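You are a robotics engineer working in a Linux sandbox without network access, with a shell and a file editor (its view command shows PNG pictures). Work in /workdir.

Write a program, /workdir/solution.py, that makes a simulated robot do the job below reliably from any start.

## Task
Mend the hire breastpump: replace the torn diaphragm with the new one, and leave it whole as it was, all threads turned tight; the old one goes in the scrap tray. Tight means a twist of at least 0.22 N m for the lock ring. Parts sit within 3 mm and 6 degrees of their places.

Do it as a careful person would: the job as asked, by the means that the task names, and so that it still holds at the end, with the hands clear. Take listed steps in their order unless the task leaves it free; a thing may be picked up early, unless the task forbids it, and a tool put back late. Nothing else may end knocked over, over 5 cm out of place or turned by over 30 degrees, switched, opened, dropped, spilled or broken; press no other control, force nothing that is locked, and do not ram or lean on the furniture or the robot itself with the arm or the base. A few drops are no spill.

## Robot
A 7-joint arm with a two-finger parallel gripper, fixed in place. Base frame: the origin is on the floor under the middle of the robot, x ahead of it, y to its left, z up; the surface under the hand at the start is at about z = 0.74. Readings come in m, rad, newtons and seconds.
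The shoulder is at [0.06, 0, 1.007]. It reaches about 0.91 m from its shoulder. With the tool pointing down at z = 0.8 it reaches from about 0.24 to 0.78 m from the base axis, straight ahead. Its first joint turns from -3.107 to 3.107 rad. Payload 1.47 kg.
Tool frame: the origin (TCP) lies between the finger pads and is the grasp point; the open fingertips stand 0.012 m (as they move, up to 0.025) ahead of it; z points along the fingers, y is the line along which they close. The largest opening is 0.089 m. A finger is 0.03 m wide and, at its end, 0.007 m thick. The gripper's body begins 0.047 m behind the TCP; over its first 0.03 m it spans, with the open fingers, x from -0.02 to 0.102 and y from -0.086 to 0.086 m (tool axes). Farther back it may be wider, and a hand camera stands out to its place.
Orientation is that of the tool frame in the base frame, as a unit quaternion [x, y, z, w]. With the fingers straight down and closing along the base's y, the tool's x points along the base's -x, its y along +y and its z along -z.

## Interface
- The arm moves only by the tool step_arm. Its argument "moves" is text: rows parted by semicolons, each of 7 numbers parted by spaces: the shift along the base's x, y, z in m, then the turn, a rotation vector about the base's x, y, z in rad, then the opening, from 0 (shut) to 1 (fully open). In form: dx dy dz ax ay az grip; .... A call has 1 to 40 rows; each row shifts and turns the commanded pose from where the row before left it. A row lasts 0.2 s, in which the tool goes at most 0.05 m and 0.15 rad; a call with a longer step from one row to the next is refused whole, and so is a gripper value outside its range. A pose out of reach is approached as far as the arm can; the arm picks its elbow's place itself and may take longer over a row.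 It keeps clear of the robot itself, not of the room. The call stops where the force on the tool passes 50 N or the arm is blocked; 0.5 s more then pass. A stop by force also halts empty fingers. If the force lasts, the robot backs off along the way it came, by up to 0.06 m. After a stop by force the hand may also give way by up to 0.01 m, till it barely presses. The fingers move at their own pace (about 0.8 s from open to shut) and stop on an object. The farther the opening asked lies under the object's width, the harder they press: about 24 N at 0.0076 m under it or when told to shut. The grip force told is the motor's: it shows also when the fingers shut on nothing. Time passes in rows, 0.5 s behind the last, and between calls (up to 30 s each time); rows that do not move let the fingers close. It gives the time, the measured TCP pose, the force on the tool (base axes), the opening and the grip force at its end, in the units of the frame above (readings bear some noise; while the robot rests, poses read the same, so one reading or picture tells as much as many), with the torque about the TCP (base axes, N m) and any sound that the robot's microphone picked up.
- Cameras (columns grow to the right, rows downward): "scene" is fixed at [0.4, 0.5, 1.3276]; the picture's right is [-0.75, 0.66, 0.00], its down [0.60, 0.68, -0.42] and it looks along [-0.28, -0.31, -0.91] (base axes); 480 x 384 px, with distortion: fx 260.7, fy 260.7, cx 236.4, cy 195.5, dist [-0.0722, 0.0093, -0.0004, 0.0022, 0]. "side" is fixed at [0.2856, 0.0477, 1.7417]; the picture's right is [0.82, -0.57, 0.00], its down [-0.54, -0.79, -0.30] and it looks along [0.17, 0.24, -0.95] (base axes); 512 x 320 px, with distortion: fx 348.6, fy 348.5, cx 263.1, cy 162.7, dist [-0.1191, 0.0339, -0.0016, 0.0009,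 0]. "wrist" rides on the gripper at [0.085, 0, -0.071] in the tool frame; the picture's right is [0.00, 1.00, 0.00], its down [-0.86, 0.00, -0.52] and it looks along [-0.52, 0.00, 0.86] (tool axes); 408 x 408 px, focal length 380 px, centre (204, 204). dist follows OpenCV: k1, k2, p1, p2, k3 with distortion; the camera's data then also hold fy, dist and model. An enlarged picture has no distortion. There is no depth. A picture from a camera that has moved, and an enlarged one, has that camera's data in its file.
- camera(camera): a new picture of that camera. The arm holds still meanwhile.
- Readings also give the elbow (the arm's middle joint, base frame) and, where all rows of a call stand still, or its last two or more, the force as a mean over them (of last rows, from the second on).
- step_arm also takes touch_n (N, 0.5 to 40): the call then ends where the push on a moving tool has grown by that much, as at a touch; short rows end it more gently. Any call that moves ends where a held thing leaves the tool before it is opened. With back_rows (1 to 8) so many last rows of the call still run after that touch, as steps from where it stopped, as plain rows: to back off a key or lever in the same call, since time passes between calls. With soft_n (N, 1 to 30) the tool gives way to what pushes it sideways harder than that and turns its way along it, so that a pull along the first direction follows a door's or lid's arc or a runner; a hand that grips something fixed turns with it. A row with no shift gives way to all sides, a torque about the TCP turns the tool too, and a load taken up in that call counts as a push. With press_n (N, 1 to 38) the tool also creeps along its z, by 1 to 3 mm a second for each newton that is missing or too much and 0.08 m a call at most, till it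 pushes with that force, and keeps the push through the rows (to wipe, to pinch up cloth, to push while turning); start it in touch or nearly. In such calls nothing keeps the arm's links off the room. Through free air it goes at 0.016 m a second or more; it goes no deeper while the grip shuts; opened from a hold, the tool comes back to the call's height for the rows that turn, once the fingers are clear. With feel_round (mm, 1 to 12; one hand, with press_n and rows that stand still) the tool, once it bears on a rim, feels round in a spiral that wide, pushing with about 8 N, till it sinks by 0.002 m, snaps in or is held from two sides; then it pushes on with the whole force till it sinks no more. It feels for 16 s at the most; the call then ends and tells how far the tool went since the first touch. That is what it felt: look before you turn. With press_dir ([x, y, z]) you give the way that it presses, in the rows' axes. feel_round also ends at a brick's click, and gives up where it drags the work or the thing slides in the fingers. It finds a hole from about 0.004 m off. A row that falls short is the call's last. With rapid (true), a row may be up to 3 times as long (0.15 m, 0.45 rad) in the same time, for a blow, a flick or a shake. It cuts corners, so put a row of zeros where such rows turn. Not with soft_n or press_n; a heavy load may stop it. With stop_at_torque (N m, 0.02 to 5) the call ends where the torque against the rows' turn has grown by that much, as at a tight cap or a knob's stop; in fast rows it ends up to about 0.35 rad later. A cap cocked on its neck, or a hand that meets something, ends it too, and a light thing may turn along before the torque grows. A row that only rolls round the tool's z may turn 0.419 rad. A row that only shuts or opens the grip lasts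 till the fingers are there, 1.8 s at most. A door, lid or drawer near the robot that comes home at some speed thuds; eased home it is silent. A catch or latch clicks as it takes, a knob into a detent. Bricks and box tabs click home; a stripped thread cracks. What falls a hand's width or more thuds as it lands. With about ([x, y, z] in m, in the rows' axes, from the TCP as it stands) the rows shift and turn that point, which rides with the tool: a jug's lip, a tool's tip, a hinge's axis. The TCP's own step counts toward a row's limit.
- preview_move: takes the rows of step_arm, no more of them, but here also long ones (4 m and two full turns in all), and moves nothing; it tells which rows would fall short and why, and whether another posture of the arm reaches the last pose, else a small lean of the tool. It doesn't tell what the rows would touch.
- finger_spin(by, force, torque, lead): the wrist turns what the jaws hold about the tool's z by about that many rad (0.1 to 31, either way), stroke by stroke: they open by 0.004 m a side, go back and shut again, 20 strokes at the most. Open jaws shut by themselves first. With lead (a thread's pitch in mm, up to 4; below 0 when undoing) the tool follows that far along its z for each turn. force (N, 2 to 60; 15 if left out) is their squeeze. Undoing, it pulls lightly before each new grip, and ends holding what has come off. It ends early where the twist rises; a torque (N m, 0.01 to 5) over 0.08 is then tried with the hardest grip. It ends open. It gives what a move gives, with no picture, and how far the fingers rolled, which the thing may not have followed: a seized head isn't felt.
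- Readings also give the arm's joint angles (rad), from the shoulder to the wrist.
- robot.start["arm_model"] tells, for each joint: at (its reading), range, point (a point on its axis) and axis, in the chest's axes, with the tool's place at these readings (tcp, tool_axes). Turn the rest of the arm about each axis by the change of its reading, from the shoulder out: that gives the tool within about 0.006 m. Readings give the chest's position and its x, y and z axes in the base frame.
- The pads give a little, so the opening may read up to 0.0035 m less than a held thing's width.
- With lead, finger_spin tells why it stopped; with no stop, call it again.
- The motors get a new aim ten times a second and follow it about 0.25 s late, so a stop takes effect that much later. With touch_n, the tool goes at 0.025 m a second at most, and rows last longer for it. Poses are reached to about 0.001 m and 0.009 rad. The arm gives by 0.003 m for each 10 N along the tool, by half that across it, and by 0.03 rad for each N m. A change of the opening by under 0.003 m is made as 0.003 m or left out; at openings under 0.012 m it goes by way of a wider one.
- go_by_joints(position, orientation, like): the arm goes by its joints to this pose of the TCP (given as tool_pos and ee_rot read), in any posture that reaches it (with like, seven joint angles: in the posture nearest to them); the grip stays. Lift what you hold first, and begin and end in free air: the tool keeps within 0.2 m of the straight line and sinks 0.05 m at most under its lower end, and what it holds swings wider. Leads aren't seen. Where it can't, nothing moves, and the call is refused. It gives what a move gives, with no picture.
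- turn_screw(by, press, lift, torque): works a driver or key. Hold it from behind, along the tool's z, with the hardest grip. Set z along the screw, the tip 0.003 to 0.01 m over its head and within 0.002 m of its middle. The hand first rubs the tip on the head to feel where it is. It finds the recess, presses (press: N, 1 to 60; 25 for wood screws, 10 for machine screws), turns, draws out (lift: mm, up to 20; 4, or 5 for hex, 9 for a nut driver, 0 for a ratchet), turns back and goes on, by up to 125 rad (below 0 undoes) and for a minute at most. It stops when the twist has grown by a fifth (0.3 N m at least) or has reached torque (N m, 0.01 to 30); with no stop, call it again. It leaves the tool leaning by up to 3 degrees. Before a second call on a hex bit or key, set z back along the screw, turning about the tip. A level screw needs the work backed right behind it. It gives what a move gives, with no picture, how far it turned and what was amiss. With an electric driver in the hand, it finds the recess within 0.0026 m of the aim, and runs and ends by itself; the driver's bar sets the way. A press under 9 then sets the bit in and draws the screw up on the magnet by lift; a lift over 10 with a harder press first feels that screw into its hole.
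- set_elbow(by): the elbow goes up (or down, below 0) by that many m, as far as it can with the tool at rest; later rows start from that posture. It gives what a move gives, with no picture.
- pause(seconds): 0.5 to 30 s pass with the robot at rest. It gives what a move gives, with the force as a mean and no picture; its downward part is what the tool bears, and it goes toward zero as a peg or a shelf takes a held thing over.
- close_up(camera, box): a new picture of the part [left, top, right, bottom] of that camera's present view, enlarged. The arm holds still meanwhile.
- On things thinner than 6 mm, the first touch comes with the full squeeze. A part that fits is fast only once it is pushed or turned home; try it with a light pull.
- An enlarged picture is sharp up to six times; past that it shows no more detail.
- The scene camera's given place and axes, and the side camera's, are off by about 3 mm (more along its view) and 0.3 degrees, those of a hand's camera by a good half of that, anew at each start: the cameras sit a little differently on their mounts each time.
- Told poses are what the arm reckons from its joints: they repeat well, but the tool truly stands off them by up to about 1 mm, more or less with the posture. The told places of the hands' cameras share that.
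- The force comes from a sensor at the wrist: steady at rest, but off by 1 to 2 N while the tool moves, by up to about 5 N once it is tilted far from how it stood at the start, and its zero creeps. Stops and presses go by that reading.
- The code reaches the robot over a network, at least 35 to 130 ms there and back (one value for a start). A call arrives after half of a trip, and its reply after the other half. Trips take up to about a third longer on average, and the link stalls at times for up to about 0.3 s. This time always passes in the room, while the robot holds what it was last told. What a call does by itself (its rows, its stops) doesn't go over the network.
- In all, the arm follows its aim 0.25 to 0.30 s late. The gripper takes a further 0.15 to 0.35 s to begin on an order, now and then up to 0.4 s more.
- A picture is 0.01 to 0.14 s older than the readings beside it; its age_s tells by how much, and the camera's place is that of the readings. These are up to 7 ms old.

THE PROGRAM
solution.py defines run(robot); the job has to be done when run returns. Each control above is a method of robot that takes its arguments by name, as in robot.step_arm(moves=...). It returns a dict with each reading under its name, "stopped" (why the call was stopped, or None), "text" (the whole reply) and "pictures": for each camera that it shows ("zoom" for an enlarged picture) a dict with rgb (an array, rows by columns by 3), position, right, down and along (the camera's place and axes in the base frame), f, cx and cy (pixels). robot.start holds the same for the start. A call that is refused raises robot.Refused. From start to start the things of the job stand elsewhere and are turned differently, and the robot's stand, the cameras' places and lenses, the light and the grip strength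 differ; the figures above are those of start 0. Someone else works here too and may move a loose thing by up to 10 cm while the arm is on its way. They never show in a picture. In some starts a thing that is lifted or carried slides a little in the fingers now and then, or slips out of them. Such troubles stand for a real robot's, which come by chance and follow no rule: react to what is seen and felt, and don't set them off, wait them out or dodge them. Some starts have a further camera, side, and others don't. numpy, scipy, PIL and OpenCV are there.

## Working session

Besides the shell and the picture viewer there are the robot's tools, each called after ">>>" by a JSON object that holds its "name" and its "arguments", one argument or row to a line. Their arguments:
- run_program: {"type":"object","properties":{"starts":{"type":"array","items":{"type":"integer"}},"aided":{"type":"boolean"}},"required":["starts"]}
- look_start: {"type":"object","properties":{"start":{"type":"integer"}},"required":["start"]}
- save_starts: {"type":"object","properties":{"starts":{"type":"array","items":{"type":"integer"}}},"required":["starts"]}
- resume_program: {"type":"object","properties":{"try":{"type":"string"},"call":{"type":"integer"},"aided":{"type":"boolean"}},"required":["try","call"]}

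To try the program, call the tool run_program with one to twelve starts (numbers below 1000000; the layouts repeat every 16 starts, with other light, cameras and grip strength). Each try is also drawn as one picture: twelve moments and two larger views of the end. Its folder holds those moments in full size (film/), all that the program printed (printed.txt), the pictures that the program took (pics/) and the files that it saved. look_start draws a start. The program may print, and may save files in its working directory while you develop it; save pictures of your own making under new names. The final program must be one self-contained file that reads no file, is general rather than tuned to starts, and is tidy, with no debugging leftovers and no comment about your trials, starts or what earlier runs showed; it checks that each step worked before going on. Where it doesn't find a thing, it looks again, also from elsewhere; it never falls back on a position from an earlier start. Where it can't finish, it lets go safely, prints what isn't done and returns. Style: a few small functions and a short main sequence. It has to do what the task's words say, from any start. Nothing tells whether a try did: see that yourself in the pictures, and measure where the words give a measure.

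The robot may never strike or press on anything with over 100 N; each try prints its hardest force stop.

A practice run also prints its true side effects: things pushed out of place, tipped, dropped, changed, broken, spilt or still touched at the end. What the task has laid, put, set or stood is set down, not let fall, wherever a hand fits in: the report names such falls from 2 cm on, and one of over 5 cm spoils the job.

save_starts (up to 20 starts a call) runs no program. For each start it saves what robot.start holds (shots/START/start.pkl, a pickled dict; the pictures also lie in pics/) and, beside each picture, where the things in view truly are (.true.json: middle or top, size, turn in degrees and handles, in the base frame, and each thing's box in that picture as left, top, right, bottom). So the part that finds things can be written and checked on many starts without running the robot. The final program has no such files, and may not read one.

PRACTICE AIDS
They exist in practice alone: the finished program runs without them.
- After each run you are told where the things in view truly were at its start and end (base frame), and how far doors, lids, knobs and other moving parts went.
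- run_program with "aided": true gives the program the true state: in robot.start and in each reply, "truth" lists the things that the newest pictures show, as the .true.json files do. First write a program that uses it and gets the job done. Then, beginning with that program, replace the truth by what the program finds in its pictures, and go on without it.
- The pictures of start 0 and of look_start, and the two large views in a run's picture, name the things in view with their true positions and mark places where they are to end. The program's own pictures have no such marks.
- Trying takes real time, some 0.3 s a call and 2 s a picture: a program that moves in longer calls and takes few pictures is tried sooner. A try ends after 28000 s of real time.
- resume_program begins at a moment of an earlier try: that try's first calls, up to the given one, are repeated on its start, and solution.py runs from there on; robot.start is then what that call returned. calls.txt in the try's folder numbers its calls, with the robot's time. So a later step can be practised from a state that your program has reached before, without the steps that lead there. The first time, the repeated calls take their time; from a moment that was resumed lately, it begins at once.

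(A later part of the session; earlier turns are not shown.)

>>> {"name": "run_program", "arguments": {
  "starts": [0],
  "aided": true
}}

```text
start 0: the program ran to its end; ended at 15 s after 16 calls; force stops 0; side effects: none; picture: runs/002_start0/film.png
truly, at the start (base frame, m): hire breastpump middle [0.267, 0.35, 0.782], turned -74.0 degrees; new diaphragm middle [0.32, 0.581, 0.754], turned -122.0 degrees; pump dome middle [0.279, 0.353, 0.843], turned -74.0 degrees; lock ring middle [0.279, 0.353, 0.824], turned -74.0 degrees; torn diaphragm middle [0.279, 0.353, 0.827], turned -74.0 degrees; scrap top [0.46, 0.206, 0.744], turned 72.0 degrees; scrap tray middle [0.46, 0.206, 0.754], turned 72.0 degrees
truly, at the end (base frame, m): hire breastpump middle [0.267, 0.35, 0.782], turned -74.0 degrees; new diaphragm middle [0.32, 0.581, 0.754], turned -122.0 degrees; pump dome middle [0.279, 0.353, 0.843], turned -74.0 degrees; lock ring middle [0.279, 0.353, 0.824], turned -74.0 degrees; torn diaphragm middle [0.279, 0.353, 0.827], turned -74.0 degrees; scrap top [0.46, 0.206, 0.744], turned 72.0 degrees; leaflet middle [0.635, 0.463, 0.873], turned -25.0 degrees; scrap tray middle [0.46, 0.206, 0.754], turned 72.0 degrees
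, -1.979]
elbow: [0.1318, 0.189, 1.226]
joints allow a turn about the tool's z of: [5.411, -1.222]
chest position: [0.0001, -0.0003, 1.0069]
chest axes: [[1.0, 0.0, 0.0], [0.0, 1.0, 0.0], [0.0, 0.0, 1.0]] ['stopped', 'text', 'time', 'tool_pos', 'ee_rot', 'contact_force', 'wrist_torque', 'gripper_width', 'grip_force', 'joint angles', 'elbow', "joints allow a turn about the tool's z of", 'chest position', 'chest axes', 'truth', 'pictures'] []
time: 10.8
tool_pos: [0.3198, 0.5802, 0.8194]
ee_rot: [-0.002, 1.0, 0.001, 0.0]
contact_force: [0.3, 0.0, -0.1]
wrist_torque: [-0.01, 0.03, 0.0]
gripper_width: 0.0888
grip_force: 0.0
joint angles: [1.203, 0.719, -0.07, 1.445, 0.056, 0.977, -2.028]
elbow: [0.1468, 0.215, 1.193]
joints allow a turn about the tool's z of: [5.585, -1.396]
chest position: [0.0001, -0.0003, 1.0069]
chest axes: [[1.0, 0.0, 0.0], [0.0, 1.0, 0.0], [0.0, 0.0, 1.0]] ['stopped', 'text', 'time', 'tool_pos', 'ee_rot', 'contact_force', 'wrist_torque', 'gripper_width', 'grip_force', 'joint angles', 'elbow', "joints allow a turn about the tool's z of", 'chest position', 'chest axes', 'truth', 'pictures'] []
time: 13.6
tool_pos: [0.2912, 0.5807, 0.8217]
ee_rot: [0.0, 0.955, 0.002, 0.297]
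contact_force: [0.6, 0.1, 0.3]
wrist_torque: [0.01, 0.12, 0.01]
gripper_width: 0.0888
grip_force: 0.1
joint angles: [1.684, 0.665, -0.405, 1.709, -0.517, 0.747, -1.395]
elbow: [0.0559, 0.22, 1.208]
joints allow a turn about the tool's z of: [1.396, -1.745]
chest position: [0.0001, -0.0003, 1.0069]
chest axes: [[1.0, 0.0, 0.0], [0.0, 1.0, 0.0], [0.0, 0.0, 1.0]] ['stopped', 'text', 'time', 'tool_pos', 'ee_rot', 'contact_force', 'wrist_torque', 'gripper_width', 'grip_force', 'joint angles', 'elbow', "joints allow a turn about the tool's z of", 'chest position', 'chest axes', 'truth', 'pictures'] []
time: 14.5
tool_pos: [0.2785, 0.581, 0.784]
ee_rot: [-0.001, 0.956, -0.003, 0.295]
contact_force: [0.1, 1.0, -0.1]
wrist_torque: [-0.1, 0.04, -0.08]
gripper_width: 0.0888
grip_force: 0.1
joint angles: [1.71, 0.74, -0.417, 1.707, -0.499, 0.702, -1.358]
elbow: [0.0491, 0.2339, 1.1911]
joints allow a turn about the tool's z of: [1.222, -1.92]
chest position: [0.0001, -0.0003, 1.0069]
chest axes: [[1.0, 0.0, 0.0], [0.0, 1.0, 0.0], [0.0, 0.0, 1.0]] ['stopped', 'text', 'time', 'tool_pos', 'ee_rot', 'contact_force', 'wrist_torque', 'gripper_width', 'grip_force', 'joint angles', 'elbow', "joints allow a turn about the tool's z of", 'chest position', 'chest axes', 'truth', 'pictures'] []
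```

```bash
cd /workdir; ls -R runs/002_start0; cat runs/002_start0/calls.txt | cut -c1-150; grep -n -i -B2 -A3 "'f'" runs/002_start0/printed.txt | cut -c1-600 | head -30
cat > mont.py <<'E'
import sys
from PIL import Image, ImageDraw
def mont(files,out,cols=4,size=400):
    rows=(len(files)+cols-1)//cols
    M=Image.new('RGB',(cols*size,rows*size))
    for i,f in enumerate(files):
        im=Image.open(f).convert('RGB'); k=size/max(im.size); im=im.resize((int(im.width*k),int(im.height*k)),Image.LANCZOS)
        ImageDraw.Draw(im).text((2,2),'/'.join(f.split('/')[-3:]).replace('pics/',''),fill=(255,255,0))
        M.paste(im,(i%cols*size,i//cols*size))
    M.save(out)
if __name__=='__main__':
    mont(sys.argv[4:],sys.argv[1],int(sys.argv[2]),int(sys.argv[3]))
E
python3 mont.py pics/a.png 2 700 $(ls runs/002_start0/pics/*zoom*.png | head -4);python3 mont.py pics/b.png 2 600 $(ls runs/002_start0/pics/*zoom*.png | tail -4)
```

```text
runs/002_start0:
calls.txt
film
film.png
pics
printed.txt
solution.py

runs/002_start0/film:
00_0s.png
01_0s.png
02_5s.png
03_5s.png
04_5s.png
05_5s.png
06_11s.png
07_11s.png
08_11s.png
09_11s.png
10_15s.png
11_15s.png

runs/002_start0/pics:
000_scene.json
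000_scene.png
000_side.json
000_side.png
000_wrist.json
000_wrist.png
001_zoom.json
001_zoom.png
002_zoom.json
002_zoom.png
003_zoom.json
003_zoom.png
004_zoom.json
004_zoom.png
006_zoom.json
006_zoom.png
010_zoom.json
010_zoom.png
015_zoom.json
015_zoom.png
018_zoom.json
018_zoom.png
1 0.1 s close_up
2 0.3 s close_up
3 0.5 s close_up
4 0.6 s close_up
5 2.1 s step_arm
6 2.2 s close_up
7 4.1 s step_arm
8 5.2 s step_arm
9 5.3 s close_up
10 7.2 s step_arm
11 9.1 s step_arm
12 10.8 s step_arm
13 10.9 s close_up
14 13.6 s step_arm
15 14.5 s step_arm
16 14.7 s close_up
12-chest position: [0.0001, -0.0003, 1.0069]
13-chest axes: [[1.0, 0.0, 0.0], [0.0, 1.0, 0.0], [0.0, 0.0, 1.0]] ['stopped', 'text', 'time', 'tool_pos', 'ee_rot', 'contact_force', 'wrist_torque', 'gripper_width', 'grip_force', 'joint angles', 'elbow', "joints allow a turn about the tool's z of", 'chest position', 'chest axes', 'truth', 'pictures'] []
14:2.04 times; it has an f, cx and cy of its own {'position': array([0.1933, 0.353 , 0.9811]), 'right': array([ 0.001 ,  1.    , -0.0018]), 'down': array([8.564e-01, 1.000e-04, 5.164e-01]), 'along': array([ 0.5164, -0.0021, -0.8564]), 'f': 775.6, 'cx': 204.0, 'cy': 334.6, 'age_s': 0.016} (408, 408, 3)
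15-time: 4.1
16-tool_pos: [0.279, 0.3529, 0.9198]
17-ee_rot: [0.0, 0.955, 0.001, 0.297]
```

View /workdir/pics/a.png

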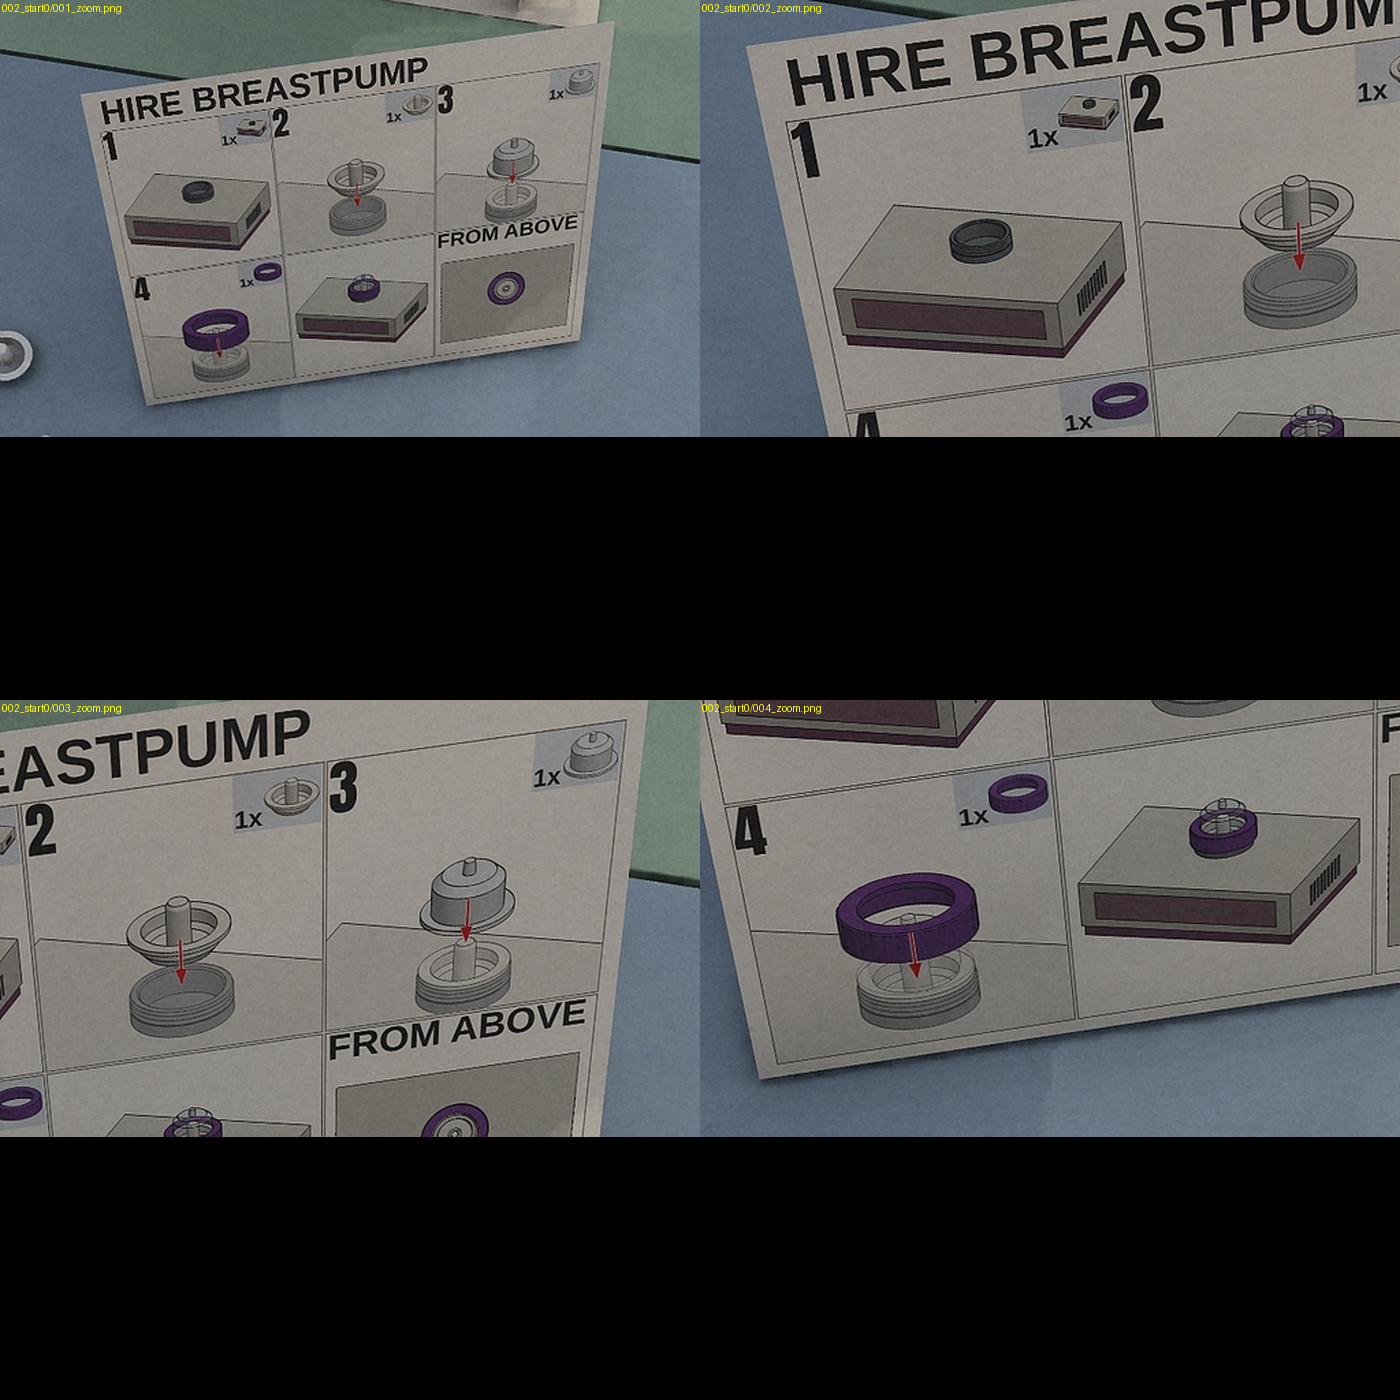

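View /workdir/pics/b.png

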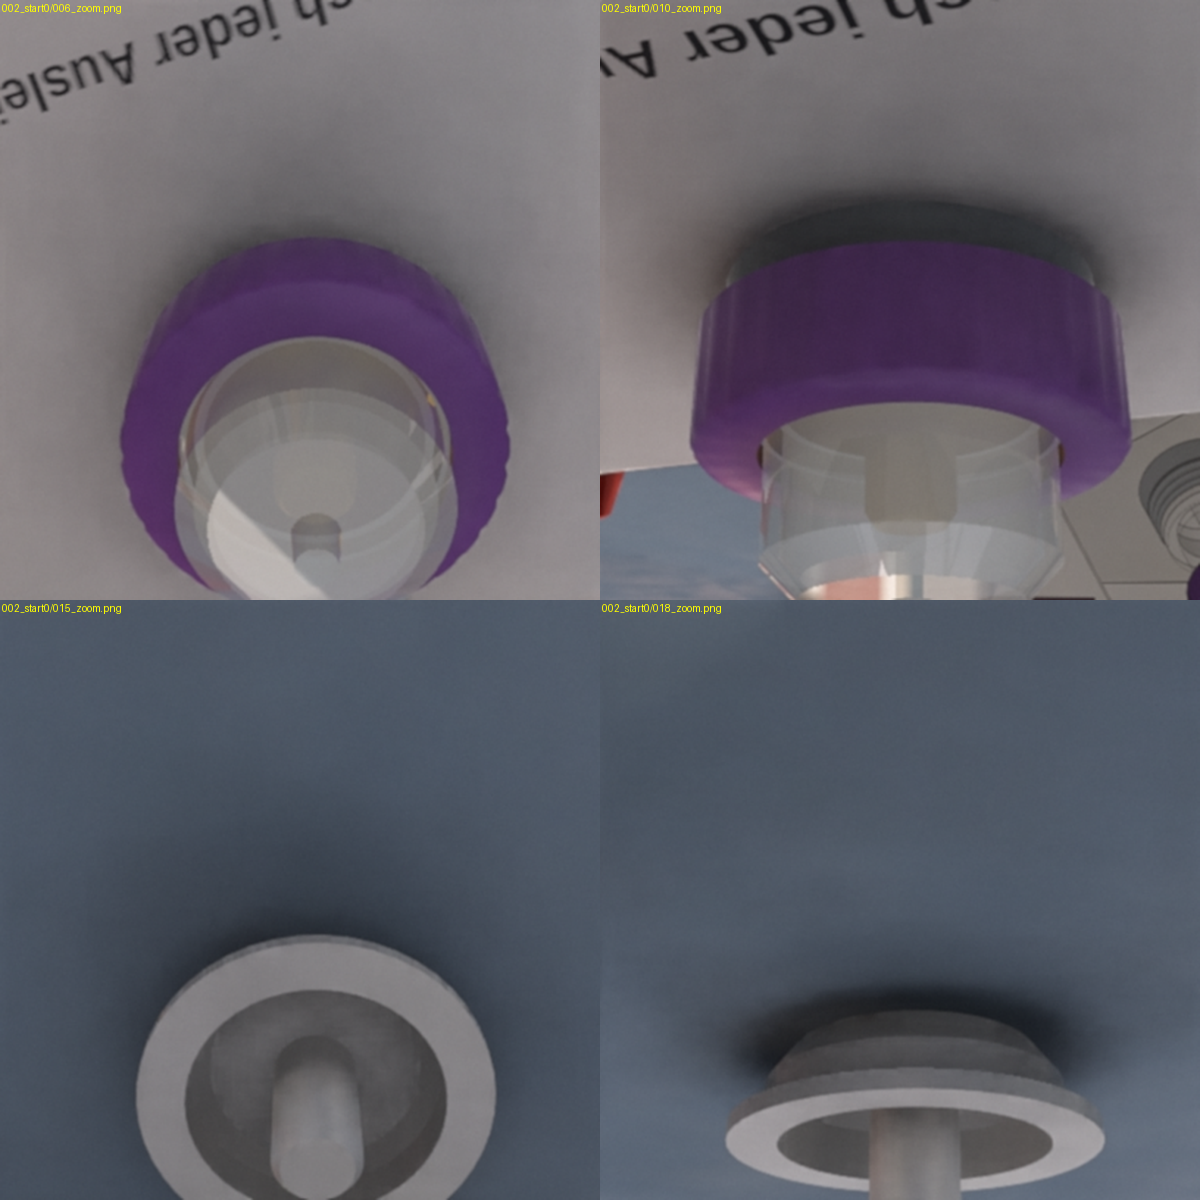

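```bash
cd /workdir; cat > lib0.py <<'E'
import numpy as np
from scipy.spatial.transform import Rotation as R
D=R.from_quat([0,1,0,0])
def tip(w): return 0.012+np.sqrt(0.055**2-(0.035465-(0.0888-w)/2)**2)-0.042039
class A:
    def __init__(s,robot,g=0.0888): s.robot=robot; s.r=robot.start; s.g=g; s.T={}; s.up(s.r,'start')
    def up(s,r,n):
        if 'tool_pos' in r: s.r=r
        for t in r.get('truth') or []: s.T[t['name']]=t
        r=s.r
        print(n,'t',r['time'],r['tool_pos'],np.round((R.from_quat(r['ee_rot'])*D.inv()).as_rotvec(),3),'F',r['contact_force'],'T',r['wrist_torque'],'w',r['gripper_width'],r['grip_force'],'j7',r['joint angles'][6],r['stopped'])
        return r
    def truth(s,*names):
        for n in names:
            t=s.T[n]; print('    ',n,t['centre'],t['yaw'],t['tilt'],t['foot_top_z'])
    def go(s,p,rot=None,step=0.04,**k):
        d=np.array(p)-s.r['tool_pos']; a=np.zeros(3) if rot is None else (rot*R.from_quat(s.r['ee_rot']).inv()).as_rotvec()
        n=int(max(np.linalg.norm(d)/step,np.linalg.norm(a)/0.12))+1
        return s.up(s.robot.step_arm(moves=';'.join([' '.join('%.6f'%v for v in [*d/n,*a/n,min(1,s.g/0.0888)])]*n),**k),'go%s'%np.round(p,4))
    def grip(s,w):
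        s.g=w; return s.up(s.robot.step_arm(moves='0 0 0 0 0 0 %.4f'%min(1,w/0.0888)),'grip')
    def cam(s,c='wrist'):
        r=s.robot.camera(camera=c)
        for t in r.get('truth') or []: s.T[t['name']]=t
        return r
    def spin(s,**k):
        r=s.robot.finger_spin(**k); print([l for l in r['text'].split('\n') if l.split(':')[0] not in s.robot.start], [k for k in r if k not in s.robot.start]); return s.up(r,'spin')
E
cat lib0.py > solution.py; cat >> solution.py <<'E'
def run(robot):
    a=A(robot)
    c=np.array(a.T['lock ring']['centre'])
    rot=R.from_rotvec([0,0,1.0])*D
    a.go([c[0],c[1],0.9],rot); a.go([c[0],c[1],0.9],rot); print(a.cam().keys())
    a.go([c[0],c[1],0.8165+tip(0.06)],rot,step=0.02)
    a.go([c[0],c[1],0.8165+tip(0.06)],rot,step=0.02)
    a.cam()
    a.grip(0.05); a.cam(); a.truth('lock ring','hire breastpump')
    for i in range(5):
        r=a.spin(by=-6.28,force=30,torque=1.0,lead=-3); a.cam(); a.truth('lock ring','pump dome','hire breastpump')
        if r['grip_force']>5: break
E
```

```text
(no output)
```

>>> {"name": "run_program", "arguments": {
  "starts": [0],
  "aided": true
}}

```text
start 0: the program ran to its end; ended at 94 s after 14 calls; force stops 0; side effects: hp ring is still touched; picture: runs/003_start0/film.png
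truly, at the start (base frame, m): hire breastpump middle [0.267, 0.35, 0.782], turned -74.0 degrees; new diaphragm middle [0.32, 0.581, 0.754], turned -122.0 degrees; pump dome middle [0.279, 0.353, 0.843], turned -74.0 degrees; lock ring middle [0.279, 0.353, 0.824], turned -74.0 degrees; torn diaphragm middle [0.279, 0.353, 0.827], turned -74.0 degrees; scrap top [0.46, 0.206, 0.744], turned 72.0 degrees; scrap tray middle [0.46, 0.206, 0.754], turned 72.0 degrees
truly, at the end (base frame, m): hire breastpump middle [0.267, 0.35, 0.782], turned -74.0 degrees; new diaphragm middle [0.32, 0.581, 0.754], turned -122.0 degrees; pump dome middle [0.279, 0.353, 0.844], turned -74.0 degrees; lock ring middle [0.279, 0.352, 0.838], turned 126.0 degrees; torn diaphragm middle [0.279, 0.353, 0.828], turned -74.0 degrees; scrap top [0.46, 0.206, 0.744], turned 72.0 degrees; scrap tray middle [0.46, 0.206, 0.754], turned 72.0 degrees; leaflet middle [0.635, 0.463, 0.873], turned -25.0 degrees
start t 0.0 [0.1943, 0.3684, 1.0082] [-0.002  0.    -0.002] F [0.0, 0.1, 0.2] T [-0.02, 0.0, 0.0] w 0.0888 0.2 j7 -1.913 None
go[0.279 0.353 0.9  ] t 2.5 [0.2784, 0.3538, 0.9007] [-0.002  0.004  0.999] F [0.0, -0.1, 0.2] T [0.02, -0.01, 0.01] w 0.0888 0.0 j7 -3.063 None
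go[0.279 0.353 0.9  ] t 3.4 [0.2795, 0.3529, 0.8998] [ 0.002 -0.008  1.001] F [0.0, 0.1, -0.1] T [-0.01, -0.01, 0.01] w 0.0888 0.0 j7 -3.058 None
dict_keys(['stopped', 'text', 'taken', 'truth', 'pictures'])
go[0.279  0.353  0.8373] t 5.1 [0.2787, 0.3523, 0.837] [0.002 0.004 1.001] F [0.4, -0.3, 0.0] T [0.04, 0.04, 0.01] w 0.0888 0.1 j7 -2.967 None
go[0.279  0.353  0.8373] t 5.9 [0.2799, 0.353, 0.8373] [0.002 0.004 0.999] F [-0.3, -0.2, -0.2] T [0.03, -0.04, 0.01] w 0.0888 0.0 j7 -2.944 None
grip t 7.5 [0.2799, 0.3532, 0.8375] [-0.006  0.     0.999] F [0.5, -1.4, 1.1] T [-0.07, -0.05, 0.01] w 0.0595 21.4 j7 -2.936 None
     lock ring [0.279, 0.353, 0.824] -74.0 0 [0.816, 0.833]
     hire breastpump [0.267, 0.35, 0.782] -74.0 0 [0.74, 0.824]
['mean force: [0.06, 0.3, -0.31]', 'fingers rolled: -6.283', 'strokes: 3'] ['mean force', 'fingers rolled', 'strokes']
spin t 41.0 [0.2794, 0.3523, 0.8406] [-0.006 -0.002  0.994] F [-0.1, 0.3, -0.1] T [-0.05, -0.02, 0.0] w 0.0739 0.0 j7 -2.44 None
     lock ring [0.279, 0.353, 0.827] -74.0 0 [0.819, 0.836]
     pump dome [0.279, 0.353, 0.844] -74.0 0 [0.827, 0.861]
     hire breastpump [0.267, 0.35, 0.782] -74.0 0 [0.74, 0.824]
['mean force: [0.22, 0.11, -0.2]', 'fingers rolled: -6.283', 'strokes: 3'] ['mean force', 'fingers rolled', 'strokes']
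spin t 75.5 [0.279, 0.352, 0.8442] [-0.002 -0.006  0.992] F [0.1, 0.1, 0.0] T [-0.01, 0.01, -0.01] w 0.0739 0.0 j7 -2.421 None
     lock ring [0.279, 0.353, 0.83] -74.0 0 [0.822, 0.839]
     pump dome [0.279, 0.353, 0.844] -74.0 0 [0.827, 0.861]
     hire breastpump [0.267, 0.35, 0.782] -74.0 0 [0.74, 0.824]
['fingers rolled: -3.491', 'strokes: 2'] ['fingers rolled', 'strokes']
spin t 93.6 [0.2794, 0.3527, 0.8521] [-0.004 -0.004  1.344] F [-0.1, 0.5, -0.3] T [-0.07, -0.03, -0.01] w 0.0595 23.9 j7 -2.751 it has come off its thread and is still held
     lock ring [0.279, 0.352, 0.838] 126.0 0 [0.829, 0.847]
     pump dome [0.279, 0.353, 0.844] -74.0 0 [0.827, 0.861]
     hire breastpump [0.267, 0.35, 0.782] -74.0 0 [0.74, 0.824]
```

```bash
cd /workdir; cat lib0.py > solution.py; cat >> solution.py <<'E'
def run(robot):
    a=A(robot,g=0.05)
    c=np.array([0.279,0.353])
    rot=R.from_rotvec([0,0,1.0])*D
    def at(xy,z,**k): return a.go([xy[0],xy[1],z],rot,**k)
    def tr(*n): a.cam(); a.cam('side'); a.truth(*n)
    pr=np.array([0.10,0.55]); pd=np.array([0.2,0.53]); nd=np.array([0.32,0.581]); tray=[0.46,0.206]
    at(c,0.90,step=0.01); a.cam()
    at(pr,0.90); at(pr,0.775); at(pr,0.755,touch_n=3,step=0.003); tr('lock ring')
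    a.grip(0.08); at(pr,0.82); tr('lock ring'); at(pr,0.9)
    at(c,0.9); a.cam(); a.grip(0.06); at(c,0.832+tip(0.039),step=0.02); a.cam(); a.grip(0.03); tr('pump dome')
    at(c,0.90,step=0.005); tr('pump dome','torn diaphragm')
    at(pd,0.90); at(pd,0.785); at(pd,0.765,touch_n=3,step=0.003); tr('pump dome')
    a.grip(0.06); at(pd,0.82); tr('pump dome'); at(pd,0.9)
    at(c,0.89); a.cam(); a.grip(0.035); at(c,0.829+tip(0.012),step=0.02); a.cam(); a.grip(0.0); tr('torn diaphragm')
    at(c,0.89,step=0.005); tr('torn diaphragm')
    at(tray,0.89); at(tray,0.80); at(tray,0.775,touch_n=3,step=0.003); tr('torn diaphragm')
    a.grip(0.04); at(tray,0.83); tr('torn diaphragm'); at(tray,0.9)
    a.grip(0.088);at(c,0.89); a.cam(); at(nd,0.89); at(nd,0.81); a.cam(); a.grip(0.035); at(nd,0.756+tip(0.012),step=0.02); a.grip(0); tr('new diaphragm')
    at(nd,0.89); at(c,0.89); tr('new diaphragm'); at(c,0.87); at(c,0.845,touch_n=3,step=0.003); tr('new diaphragm')
    a.grip(0.04); at(c,0.89); a.grip(0.06); tr('new diaphragm')
    at(pd,0.89); at(pd,0.746+tip(0.039)); a.grip(0.03); at(pd,0.9); at(c,0.9); at(c,0.87,step=0.01); at(c,0.85,touch_n=3,step=0.003); tr('pump dome')
    a.grip(0.06); at(c,0.9);a.grip(0.088); tr('pump dome')
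    at(pr,0.9); at(pr,0.742+tip(0.06)); a.grip(0.05); at(pr,0.9); at(c,0.9); tr('lock ring');  at(c,0.835,touch_n=3,step=0.003); tr('lock ring','pump dome')
    for i in range(4):
        r=a.spin(by=6.28,force=30,torque=0.35,lead=3); tr('lock ring','pump dome','hire breastpump')
        if r['stopped']: break
E
```

```text
(no output)
```

>>> {"name": "resume_program", "arguments": {
  "try": "003_start0",
  "call": 13,
  "aided": true
}}

```text
start 0: the program ran to its end; ended at 311 s after 114 calls; force stops 0; side effects: none; picture: runs/004_start0/film.png
truly, at the start (base frame, m): hire breastpump middle [0.267, 0.35, 0.782], turned -74.0 degrees; new diaphragm middle [0.32, 0.581, 0.754], turned -122.0 degrees; pump dome middle [0.279, 0.353, 0.843], turned -74.0 degrees; lock ring middle [0.279, 0.353, 0.824], turned -74.0 degrees; torn diaphragm middle [0.279, 0.353, 0.827], turned -74.0 degrees; scrap top [0.46, 0.206, 0.744], turned 72.0 degrees; scrap tray middle [0.46, 0.206, 0.754], turned 72.0 degrees
truly, at the end (base frame, m): hire breastpump middle [0.267, 0.349, 0.782], turned -74.0 degrees; new diaphragm middle [0.32, 0.581, 0.754], turned -122.0 degrees; pump dome middle [0.279, 0.352, 0.841], turned -106.0 degrees; lock ring middle [0.279, 0.353, 0.822], turned -164.0 degrees; torn diaphragm middle [0.267, 0.407, 0.822], turned -86.0 degrees; scrap top [0.46, 0.206, 0.744], turned 72.0 degrees; scrap tray middle [0.46, 0.206, 0.754], turned 72.0 degrees; leaflet middle [0.635, 0.463, 0.873], turned -25.0 degrees
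1004, 0.5507, 0.7626] [0.002 0.    0.999] F [0.0, 0.7, -0.4] T [-0.09, 0.0, -0.01] w 0.0881 0.1 j7 -2.946 None
grip t 191.2 [0.1001, 0.55, 0.7637] [0.004 0.002 0.999] F [0.3, 1.1, 1.1] T [-0.09, 0.02, 0.0] w 0.0595 21.5 j7 -2.946 None
go[0.1  0.55 0.9 ] t 192.7 [0.1005, 0.5495, 0.8993] [-0.004 -0.002  0.999] F [0.0, 0.4, -0.4] T [-0.07, 0.0, 0.0] w 0.0595 21.8 j7 -2.819 None
go[0.279 0.353 0.9  ] t 194.9 [0.2784, 0.353, 0.8997] [0.002 0.    1.002] F [0.2, 0.7, -0.3] T [-0.1, 0.02, 0.0] w 0.0595 21.1 j7 -3.012 None
     lock ring [0.277, 0.352, 0.885] 107.0 0 [0.876, 0.893]
go[0.279 0.353 0.835] t 199.3 [0.2778, 0.3532, 0.8556] [0.002 0.    1.003] F [0.0, 0.6, 0.0] T [-0.1, 0.0, 0.0] w 0.0595 21.9 j7 -3.058 stopped in row 17: the force on the tool changed by as much as was asked; the commanded pose now lies on the row's line, as far along as the tool got
     lock ring [0.276, 0.352, 0.841] 107.0 6 [0.828, 0.854]
     pump dome [0.278, 0.355, 0.841] -73.0 0 [0.824, 0.858]
['mean force: [0.72, 1.33, -0.61]'] ['mean force']
spin t 219.4 [0.2792, 0.3525, 0.8535] [ 2.000e-03  5.000e-03 -2.131e+00] F [0.1, 0.7, -0.4] T [-0.1, 0.01, -0.01] w 0.0739 0.1 j7 0.007 None
     lock ring [0.279, 0.353, 0.83] 93.0 0 [0.822, 0.839]
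     pump dome [0.279, 0.352, 0.841] -105.0 0 [0.824, 0.858]
     hire breastpump [0.267, 0.35, 0.782] -74.0 0 [0.74, 0.824]
['mean force: [0.3, 0.85, -0.1]'] ['mean force']
spin t 250.2 [0.2792, 0.3519, 0.8505] [ 0.     0.017 -2.133] F [0.3, 0.7, -0.1] T [-0.12, 0.05, 0.0] w 0.0732 0.0 j7 -0.014 None
     lock ring [0.279, 0.353, 0.827] 92.0 0 [0.819, 0.836]
     pump dome [0.279, 0.352, 0.841] -105.0 0 [0.824, 0.858]
     hire breastpump [0.267, 0.35, 0.782] -74.0 0 [0.74, 0.824]
['mean force: [0.31, 0.44, 0.16]'] ['mean force']
spin t 281.5 [0.2793, 0.3517, 0.8479] [-0.005  0.019 -2.127] F [0.2, 0.3, 0.2] T [-0.05, 0.03, -0.01] w 0.0732 0.0 j7 -0.024 None
     lock ring [0.279, 0.353, 0.824] 92.0 0 [0.816, 0.833]
     pump dome [0.279, 0.352, 0.841] -105.0 0 [0.824, 0.858]
     hire breastpump [0.267, 0.35, 0.782] -74.0 0 [0.74, 0.824]
['mean force: [-0.06, 0.57, -0.03]'] ['mean force']
spin t 310.2 [0.2797, 0.352, 0.846] [-0.013  0.033 -2.37 ] F [-0.2, 0.6, 0.1] T [-0.1, -0.03, -0.02] w 0.0737 0.1 j7 0.201 the twist at the wrist rose to the torque asked for
     lock ring [0.279, 0.353, 0.822] -164.0 0 [0.813, 0.83]
     pump dome [0.279, 0.352, 0.841] -106.0 0 [0.824, 0.858]
     hire breastpump [0.267, 0.349, 0.782] -74.0 0 [0.74, 0.824]
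```

```bash
cd /workdir; head -72 runs/004_start0/printed.txt | sed -e 's/\[[^]]*\] F/F/' -e 's/ T \[[^]]*\]//' -e 's/j7 [^ ]*//' | cut -c1-190; ls runs/004_start0/pics/*wrist.png | wc -l; python3 mont.py pics/a.png 6 300 runs/004_start0/pics/*wrist.png
```

```text
start t 93.6 [0.2793, 0.3529, 0.8521] F [-0.1, 0.5, -0.3] w 0.0595 23.6  it has come off its thread and is still held
go[0.279 0.353 0.9  ] t 95.2 [0.279, 0.3525, 0.8995] F [0.1, 0.5, 0.2] w 0.0595 23.8  None
go[0.1  0.55 0.9 ] t 98.7 [0.1002, 0.5505, 0.9007] F [0.3, 0.3, -0.3] w 0.0595 24.1  None
go[0.1   0.55  0.775] t 100.1 [0.1004, 0.5503, 0.7742] F [0.4, 0.3, -0.1] w 0.0595 23.2  None
go[0.1   0.55  0.755] t 102.2 [0.0983, 0.5501, 0.7624] F [0.1, 0.1, 0.8] w 0.0595 24.0  stopped in row 7: the force on the tool changed by as much as was asked; the commanded pose now lies o
     lock ring [0.097, 0.55, 0.749] 107.0 0 [0.74, 0.757]
grip t 103.9 [0.0984, 0.5501, 0.7624] F [0.0, 0.0, 0.3] w 0.0799 0.0  None
go[0.1  0.55 0.82] t 105.0 [0.1004, 0.5491, 0.8193] F [-0.2, 0.4, -0.2] w 0.0797 0.2  None
     lock ring [0.097, 0.55, 0.748] 107.0 0 [0.74, 0.757]
go[0.1  0.55 0.9 ] t 106.6 [0.1008, 0.5506, 0.9014] F [-0.1, 0.2, 0.1] w 0.0797 0.1  None
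go[0.279 0.353 0.9  ] t 108.7 [0.2787, 0.3526, 0.8992] F [0.3, 0.5, -0.2] w 0.0799 0.1  None
grip t 110.3 [0.2787, 0.3529, 0.8991] F [0.2, 0.6, -0.1] w 0.0595 0.0  None
go[0.279  0.353  0.8559] t 111.6 [0.279, 0.3526, 0.8563] F [0.0, 0.3, -0.1] w 0.0595 0.0  None
grip t 113.2 [0.2789, 0.3527, 0.8563] F [-0.3, 0.5, 0.0] w 0.0401 22.0  None
     pump dome [0.278, 0.353, 0.843] -74.0 0 [0.826, 0.86]
go[0.279 0.353 0.9  ] t 116.0 [0.279, 0.3534, 0.9009] F [0.1, 0.6, -0.3] w 0.0401 21.6  None
     pump dome [0.278, 0.354, 0.888] -74.0 1 [0.871, 0.905]
     torn diaphragm [0.278, 0.354, 0.872] -74.0 1 [0.857, 0.887]
go[0.2  0.53 0.9 ] t 118.4 [0.2007, 0.5296, 0.8984] F [0.0, 0.3, 0.3] w 0.0401 21.9  None
go[0.2   0.53  0.785] t 119.7 [0.2002, 0.5298, 0.7866] F [0.2, 0.5, 0.0] w 0.0401 21.8  None
go[0.2   0.53  0.765] t 122.0 [0.2002, 0.5299, 0.7696] F [0.3, 0.7, 0.0] w 0.0401 22.1  stopped in row 8: the force on the tool changed by as much as was asked; the commanded pose now lies o
     pump dome [0.199, 0.53, 0.757] -74.0 0 [0.74, 0.774]
grip t 123.5 [0.2002, 0.5299, 0.7696] F [0.3, 0.7, -0.3] w 0.06 0.1  None
go[0.2  0.53 0.82] t 124.6 [0.1993, 0.5294, 0.8194] F [0.4, 0.6, -0.1] w 0.06 0.1  None
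     pump dome [0.199, 0.53, 0.757] -74.0 0 [0.74, 0.774]
go[0.2  0.53 0.9 ] t 126.1 [0.2, 0.5301, 0.9004] F [0.0, 0.6, 0.3] w 0.06 0.1  None
go[0.279 0.353 0.89 ] t 128.1 [0.2787, 0.3535, 0.8894] F [0.2, 0.8, 0.2] w 0.06 0.1  None
grip t 129.8 [0.2786, 0.3539, 0.8895] F [0.1, 0.6, 0.1] w 0.0348 0.1  None
go[0.279  0.353  0.8539] t 130.8 [0.2788, 0.3525, 0.8546] F [-0.1, 0.5, -0.1] w 0.0348 0.0  None
grip t 132.5 [0.279, 0.3524, 0.8546] F [-0.1, 0.3, 0.0] w 0.0 19.4  None
     torn diaphragm [0.258, 0.396, 0.825] -73.0 8 [0.807, 0.843]
go[0.279 0.353 0.89 ] t 135.2 [0.2799, 0.3536, 0.8906] F [0.1, 0.4, -0.1] w 0.0 19.8  None
     torn diaphragm [0.258, 0.396, 0.825] -73.0 8 [0.807, 0.843]
go[0.46  0.206 0.89 ] t 138.1 [0.4589, 0.2063, 0.8891] F [0.3, 0.6, 0.2] w 0.0 19.0  None
go[0.46  0.206 0.8  ] t 140.2 [0.4618, 0.2054, 0.8008] F [0.3, 0.4, 0.0] w 0.0 19.1  None
go[0.46  0.206 0.775] t 142.7 [0.4592, 0.2059, 0.7745] F [0.3, 0.6, 0.3] w 0.0 19.1  None
     torn diaphragm [0.258, 0.396, 0.825] -73.0 8 [0.807, 0.843]
grip t 144.5 [0.4593, 0.2062, 0.7744] F [0.0, 0.5, 0.3] w 0.0401 0.1  None
go[0.46  0.206 0.83 ] t 145.6 [0.4593, 0.206, 0.8297] F [0.1, 0.5, 0.1] w 0.0401 0.1  None
     torn diaphragm [0.258, 0.396, 0.825] -73.0 8 [0.807, 0.843]
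go[0.46  0.206 0.9  ] t 147.2 [0.4601, 0.206, 0.9003] F [-0.1, 0.5, -0.3] w 0.0401 0.1  None
grip t 148.9 [0.4598, 0.2062, 0.9001] F [-0.2, 0.4, -0.5] w 0.0883 0.0  None
go[0.279 0.353 0.89 ] t 150.7 [0.2803, 0.3534, 0.8896] F [-0.1, 0.3, 0.4] w 0.0883 0.1  None
go[0.32  0.581 0.89 ] t 152.4 [0.2984, 0.4573, 0.8903] F [0.5, 0.0, 0.2] w 0.0883 0.0  None
go[0.32  0.581 0.81 ] t 153.3 [0.2985, 0.4572, 0.8903] F [0.1, 0.4, 0.3] w 0.0883 0.0  None
grip t 155.1 [0.2985, 0.4572, 0.8903] F [0.2, 0.3, 0.1] w 0.0348 0.0  None
go[0.32   0.581  0.7809] t 156.0 [0.2992, 0.4581, 0.8902] F [0.2, 0.4, 0.2] w 0.0348 0.1  None
grip t 157.4 [0.2991, 0.458, 0.8902] F [0.0, 0.2, 0.2] w 0.0 19.3  None
     new diaphragm [0.32, 0.581, 0.754] -122.0 0 [0.74, 0.769]
go[0.32  0.581 0.89 ] t 158.6 [0.2991, 0.458, 0.8902] F [0.1, 0.2, 0.2] w 0.0 19.6  None
go[0.279 0.353 0.89 ] t 159.9 [0.279, 0.3524, 0.8898] F [0.1, 0.6, -0.1] w 0.0 19.6  None
     new diaphragm [0.32, 0.581, 0.754] -122.0 0 [0.74, 0.769]
go[0.279 0.353 0.87 ] t 161.1 [0.2791, 0.3531, 0.8701] F [0.1, 0.4, 0.4] w 0.0 19.2  None
go[0.279 0.353 0.845] t 163.6 [0.2793, 0.3535, 0.8447] F [-0.3, 0.5, 0.2] w 0.0 19.4  None
     new diaphragm [0.32, 0.581, 0.754] -122.0 0 [0.74, 0.769]
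grip t 165.3 [0.2792, 0.3538, 0.8466] F [-1.0, -1.0, 4.1] w 0.0408 0.0  None
go[0.279 0.353 0.89 ] t 166.5 [0.2791, 0.3526, 0.8883] F [0.3, 0.5, -0.1] w 0.0401 0.0  None
grip t 167.8 [0.2791, 0.3527, 0.8882] F [0.5, 0.9, -0.2] w 0.06 0.1  None
     new diaphragm [0.32, 0.581, 0.754] -122.0 0 [0.74, 0.769]
go[0.2  0.53 0.89] t 171.4 [0.2, 0.5302, 0.8896] F [0.5, 0.4, -0.1] w 0.06 0.1  None
go[0.2    0.53   0.7699] t 173.4 [0.1994, 0.5302, 0.7702] F [0.1, 0.7, 0.3] w 0.06 0.0  None
grip t 174.7 [0.1993, 0.5302, 0.7702] F [0.1, 0.4, 0.2] w 0.0401 21.9  None
go[0.2  0.53 0.9 ] t 176.2 [0.2003, 0.5291, 0.9003] F [-0.1, 0.4, -0.6] w 0.0401 22.0  None
go[0.279 0.353 0.9  ] t 178.0 [0.2791, 0.3529, 0.8991] F [0.2, 0.4, -0.1] w 0.0401 22.1  None
go[0.279 0.353 0.87 ] t 179.3 [0.2789, 0.3536, 0.8705] F [0.1, 0.5, 0.3] w 0.0401 21.4  None
go[0.279 0.353 0.85 ] t 181.5 [0.2783, 0.3534, 0.854] F [0.2, 0.8, -0.2] w 0.0396 21.0  stopped in row 7: the force on the tool changed by as much as was asked; the commanded pose now lies o
     pump dome [0.278, 0.354, 0.841] -73.0 0 [0.824, 0.858]
grip t 183.3 [0.2784, 0.3535, 0.8542] F [0.3, 1.0, 0.3] w 0.06 0.0  None
go[0.279 0.353 0.9  ] t 184.3 [0.2789, 0.3521, 0.9004] F [0.1, 0.4, -0.1] w 0.06 0.1  None
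grip t 185.8 [0.2788, 0.3526, 0.9005] F [0.5, 0.8, -0.2] w 0.0881 0.0  None
     pump dome [0.278, 0.354, 0.841] -73.0 0 [0.824, 0.858]
go[0.1  0.55 0.9 ] t 188.3 [0.1008, 0.55, 0.8993] F [0.7, 1.0, -0.1] w 0.0881 0.1  None
29
```

View /workdir/pics/a.png

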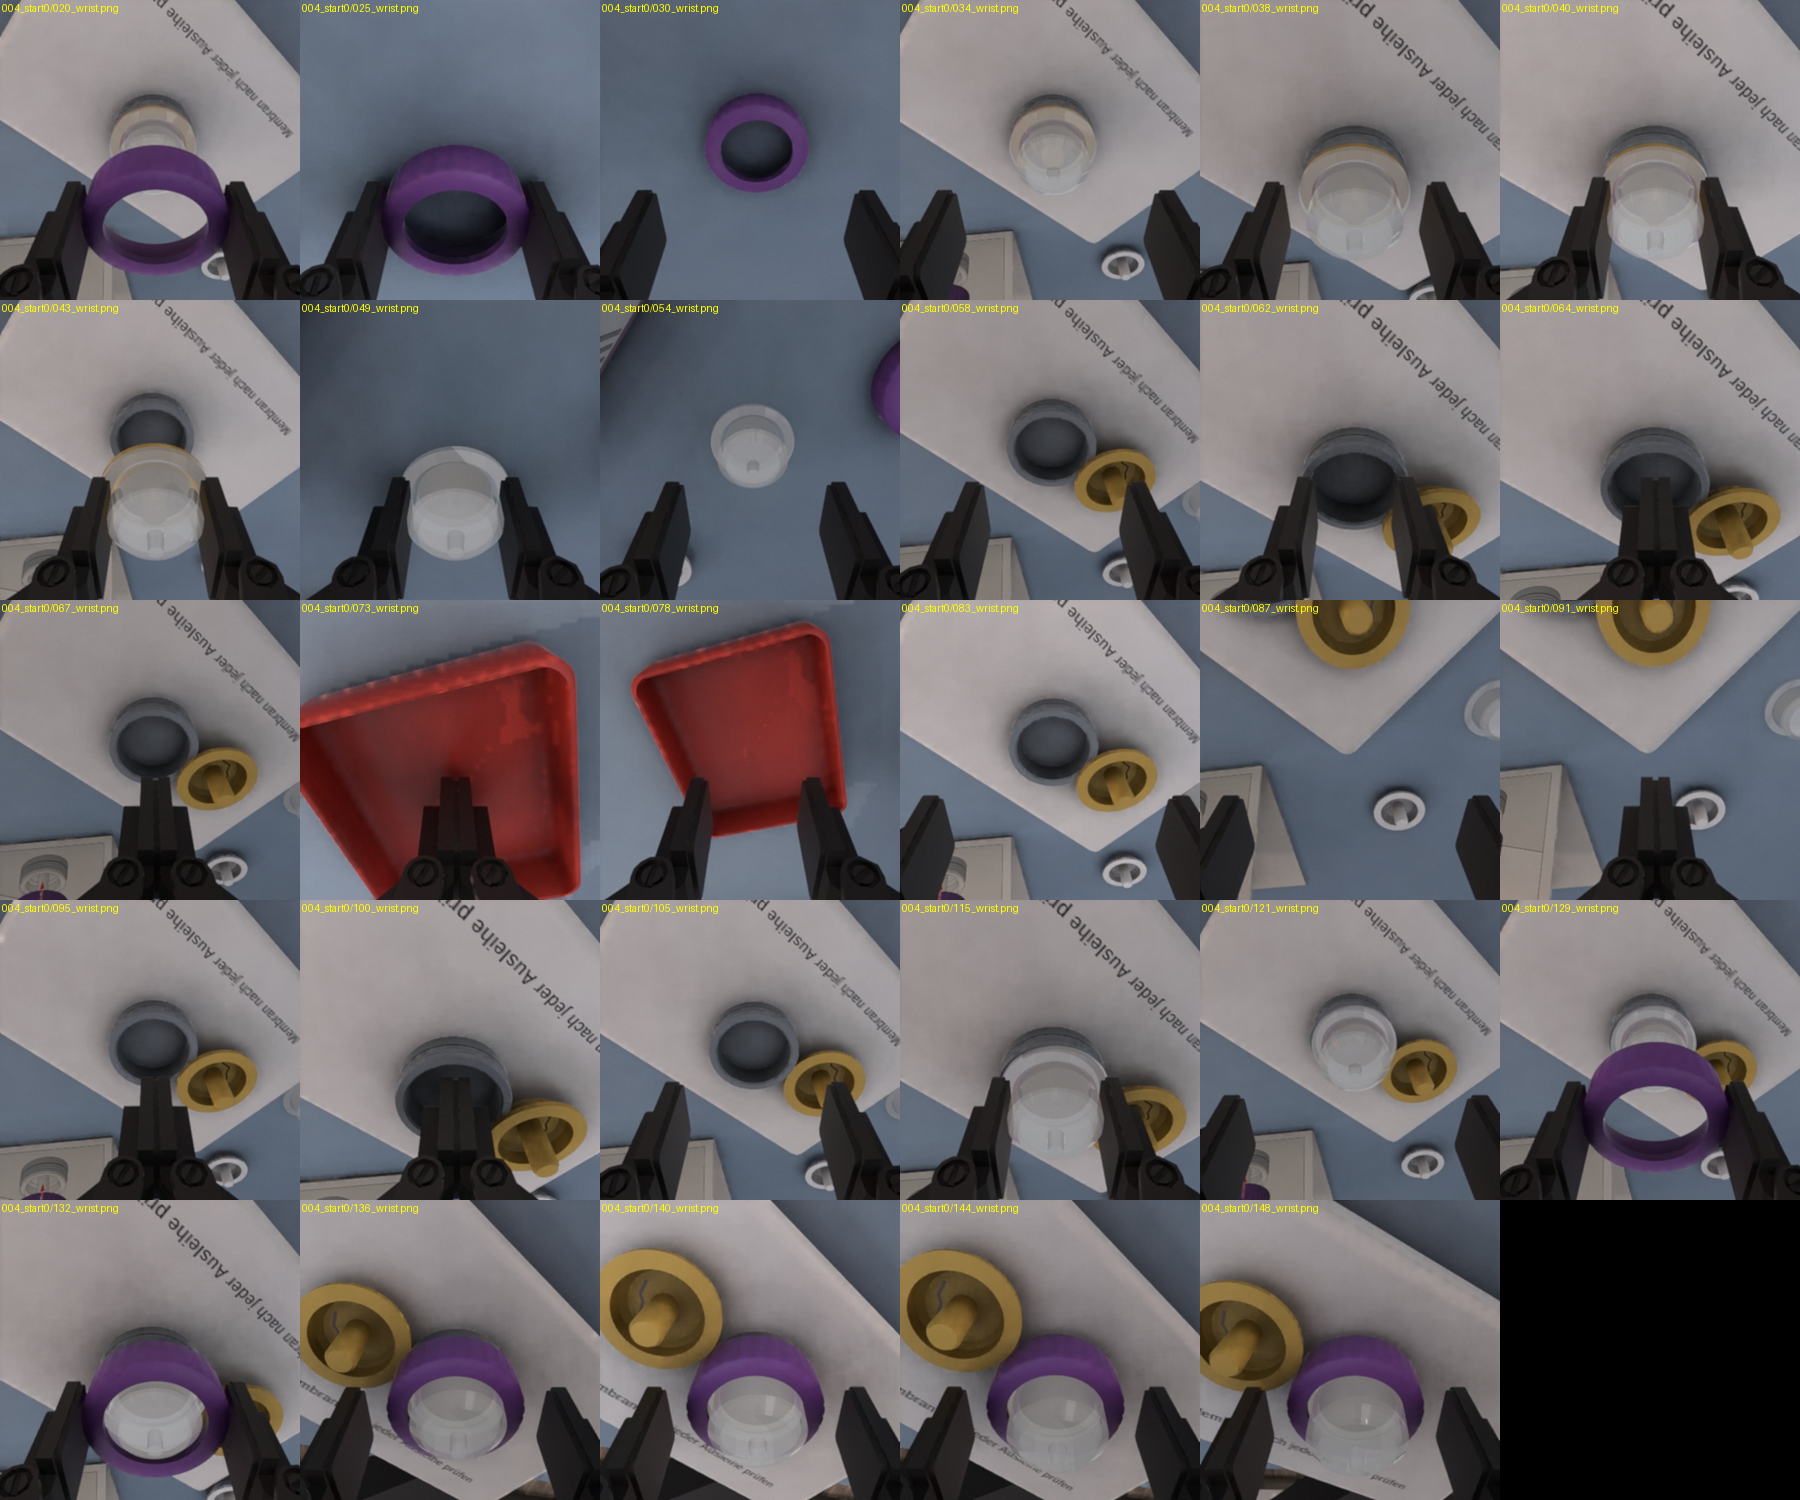

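```bash
cd /workdir; grep -n "0.581 0.89\|0.581 0.81" runs/004_start0/printed.txt | cut -c1-220; sed -n 30,42p runs/004_start0/calls.txt; cat lib0.py > solution.py; cat >> solution.py <<'E'
def run(robot):
    a=A(robot,g=0.03)
    c=np.array([0.279,0.353])
    rot=R.from_rotvec([0,0,1.0])*D
    def at(xy,z,**k): return a.go([xy[0],xy[1],z],rot,**k)
    def tr(*n): a.cam(); a.truth(*n)
    at(c,0.864,step=0.002); tr('pump dome','torn diaphragm')
    for s in (1,2,4,8,30):
        r=robot.pause(seconds=s); print([l for l in r['text'].split('\n') if l.split(':')[0] not in robot.start]); tr('torn diaphragm')
    at(c,0.88,step=0.002); tr('pump dome','torn diaphragm')
    for s in (2,30):
        r=robot.pause(seconds=s); tr('torn diaphragm')
    print(robot.preview_move(moves='0.04 0.22 0 0 0 0 0.3;0.5 0 0 0 0 0 0.3'))
E
```

```text
44:go[0.32  0.581 0.89 ] t 152.4 [0.2984, 0.4573, 0.8903] [0.002 0.    0.997] F [0.5, 0.0, 0.2] T [0.0, 0.04, 0.0] w 0.0883 0.0 j7 -2.386 None
45:go[0.32  0.581 0.81 ] t 153.3 [0.2985, 0.4572, 0.8903] [0.002 0.    0.999] F [0.1, 0.4, 0.3] T [-0.06, 0.02, 0.0] w 0.0883 0.0 j7 -2.388 None
50:go[0.32  0.581 0.89 ] t 158.6 [0.2991, 0.458, 0.8902] [0.002 0.    0.999] F [0.1, 0.2, 0.2] T [-0.02, 0.0, -0.01] w 0.0 19.6 j7 -2.389 None
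30 111.8 s camera
31 113.2 s step_arm
32 113.4 s camera
33 113.6 s camera
34 116.0 s step_arm
35 116.2 s camera
36 116.5 s camera
37 118.4 s step_arm
38 119.7 s step_arm
39 122.0 s step_arm
40 122.1 s camera
41 122.2 s camera
42 123.5 s step_arm
```

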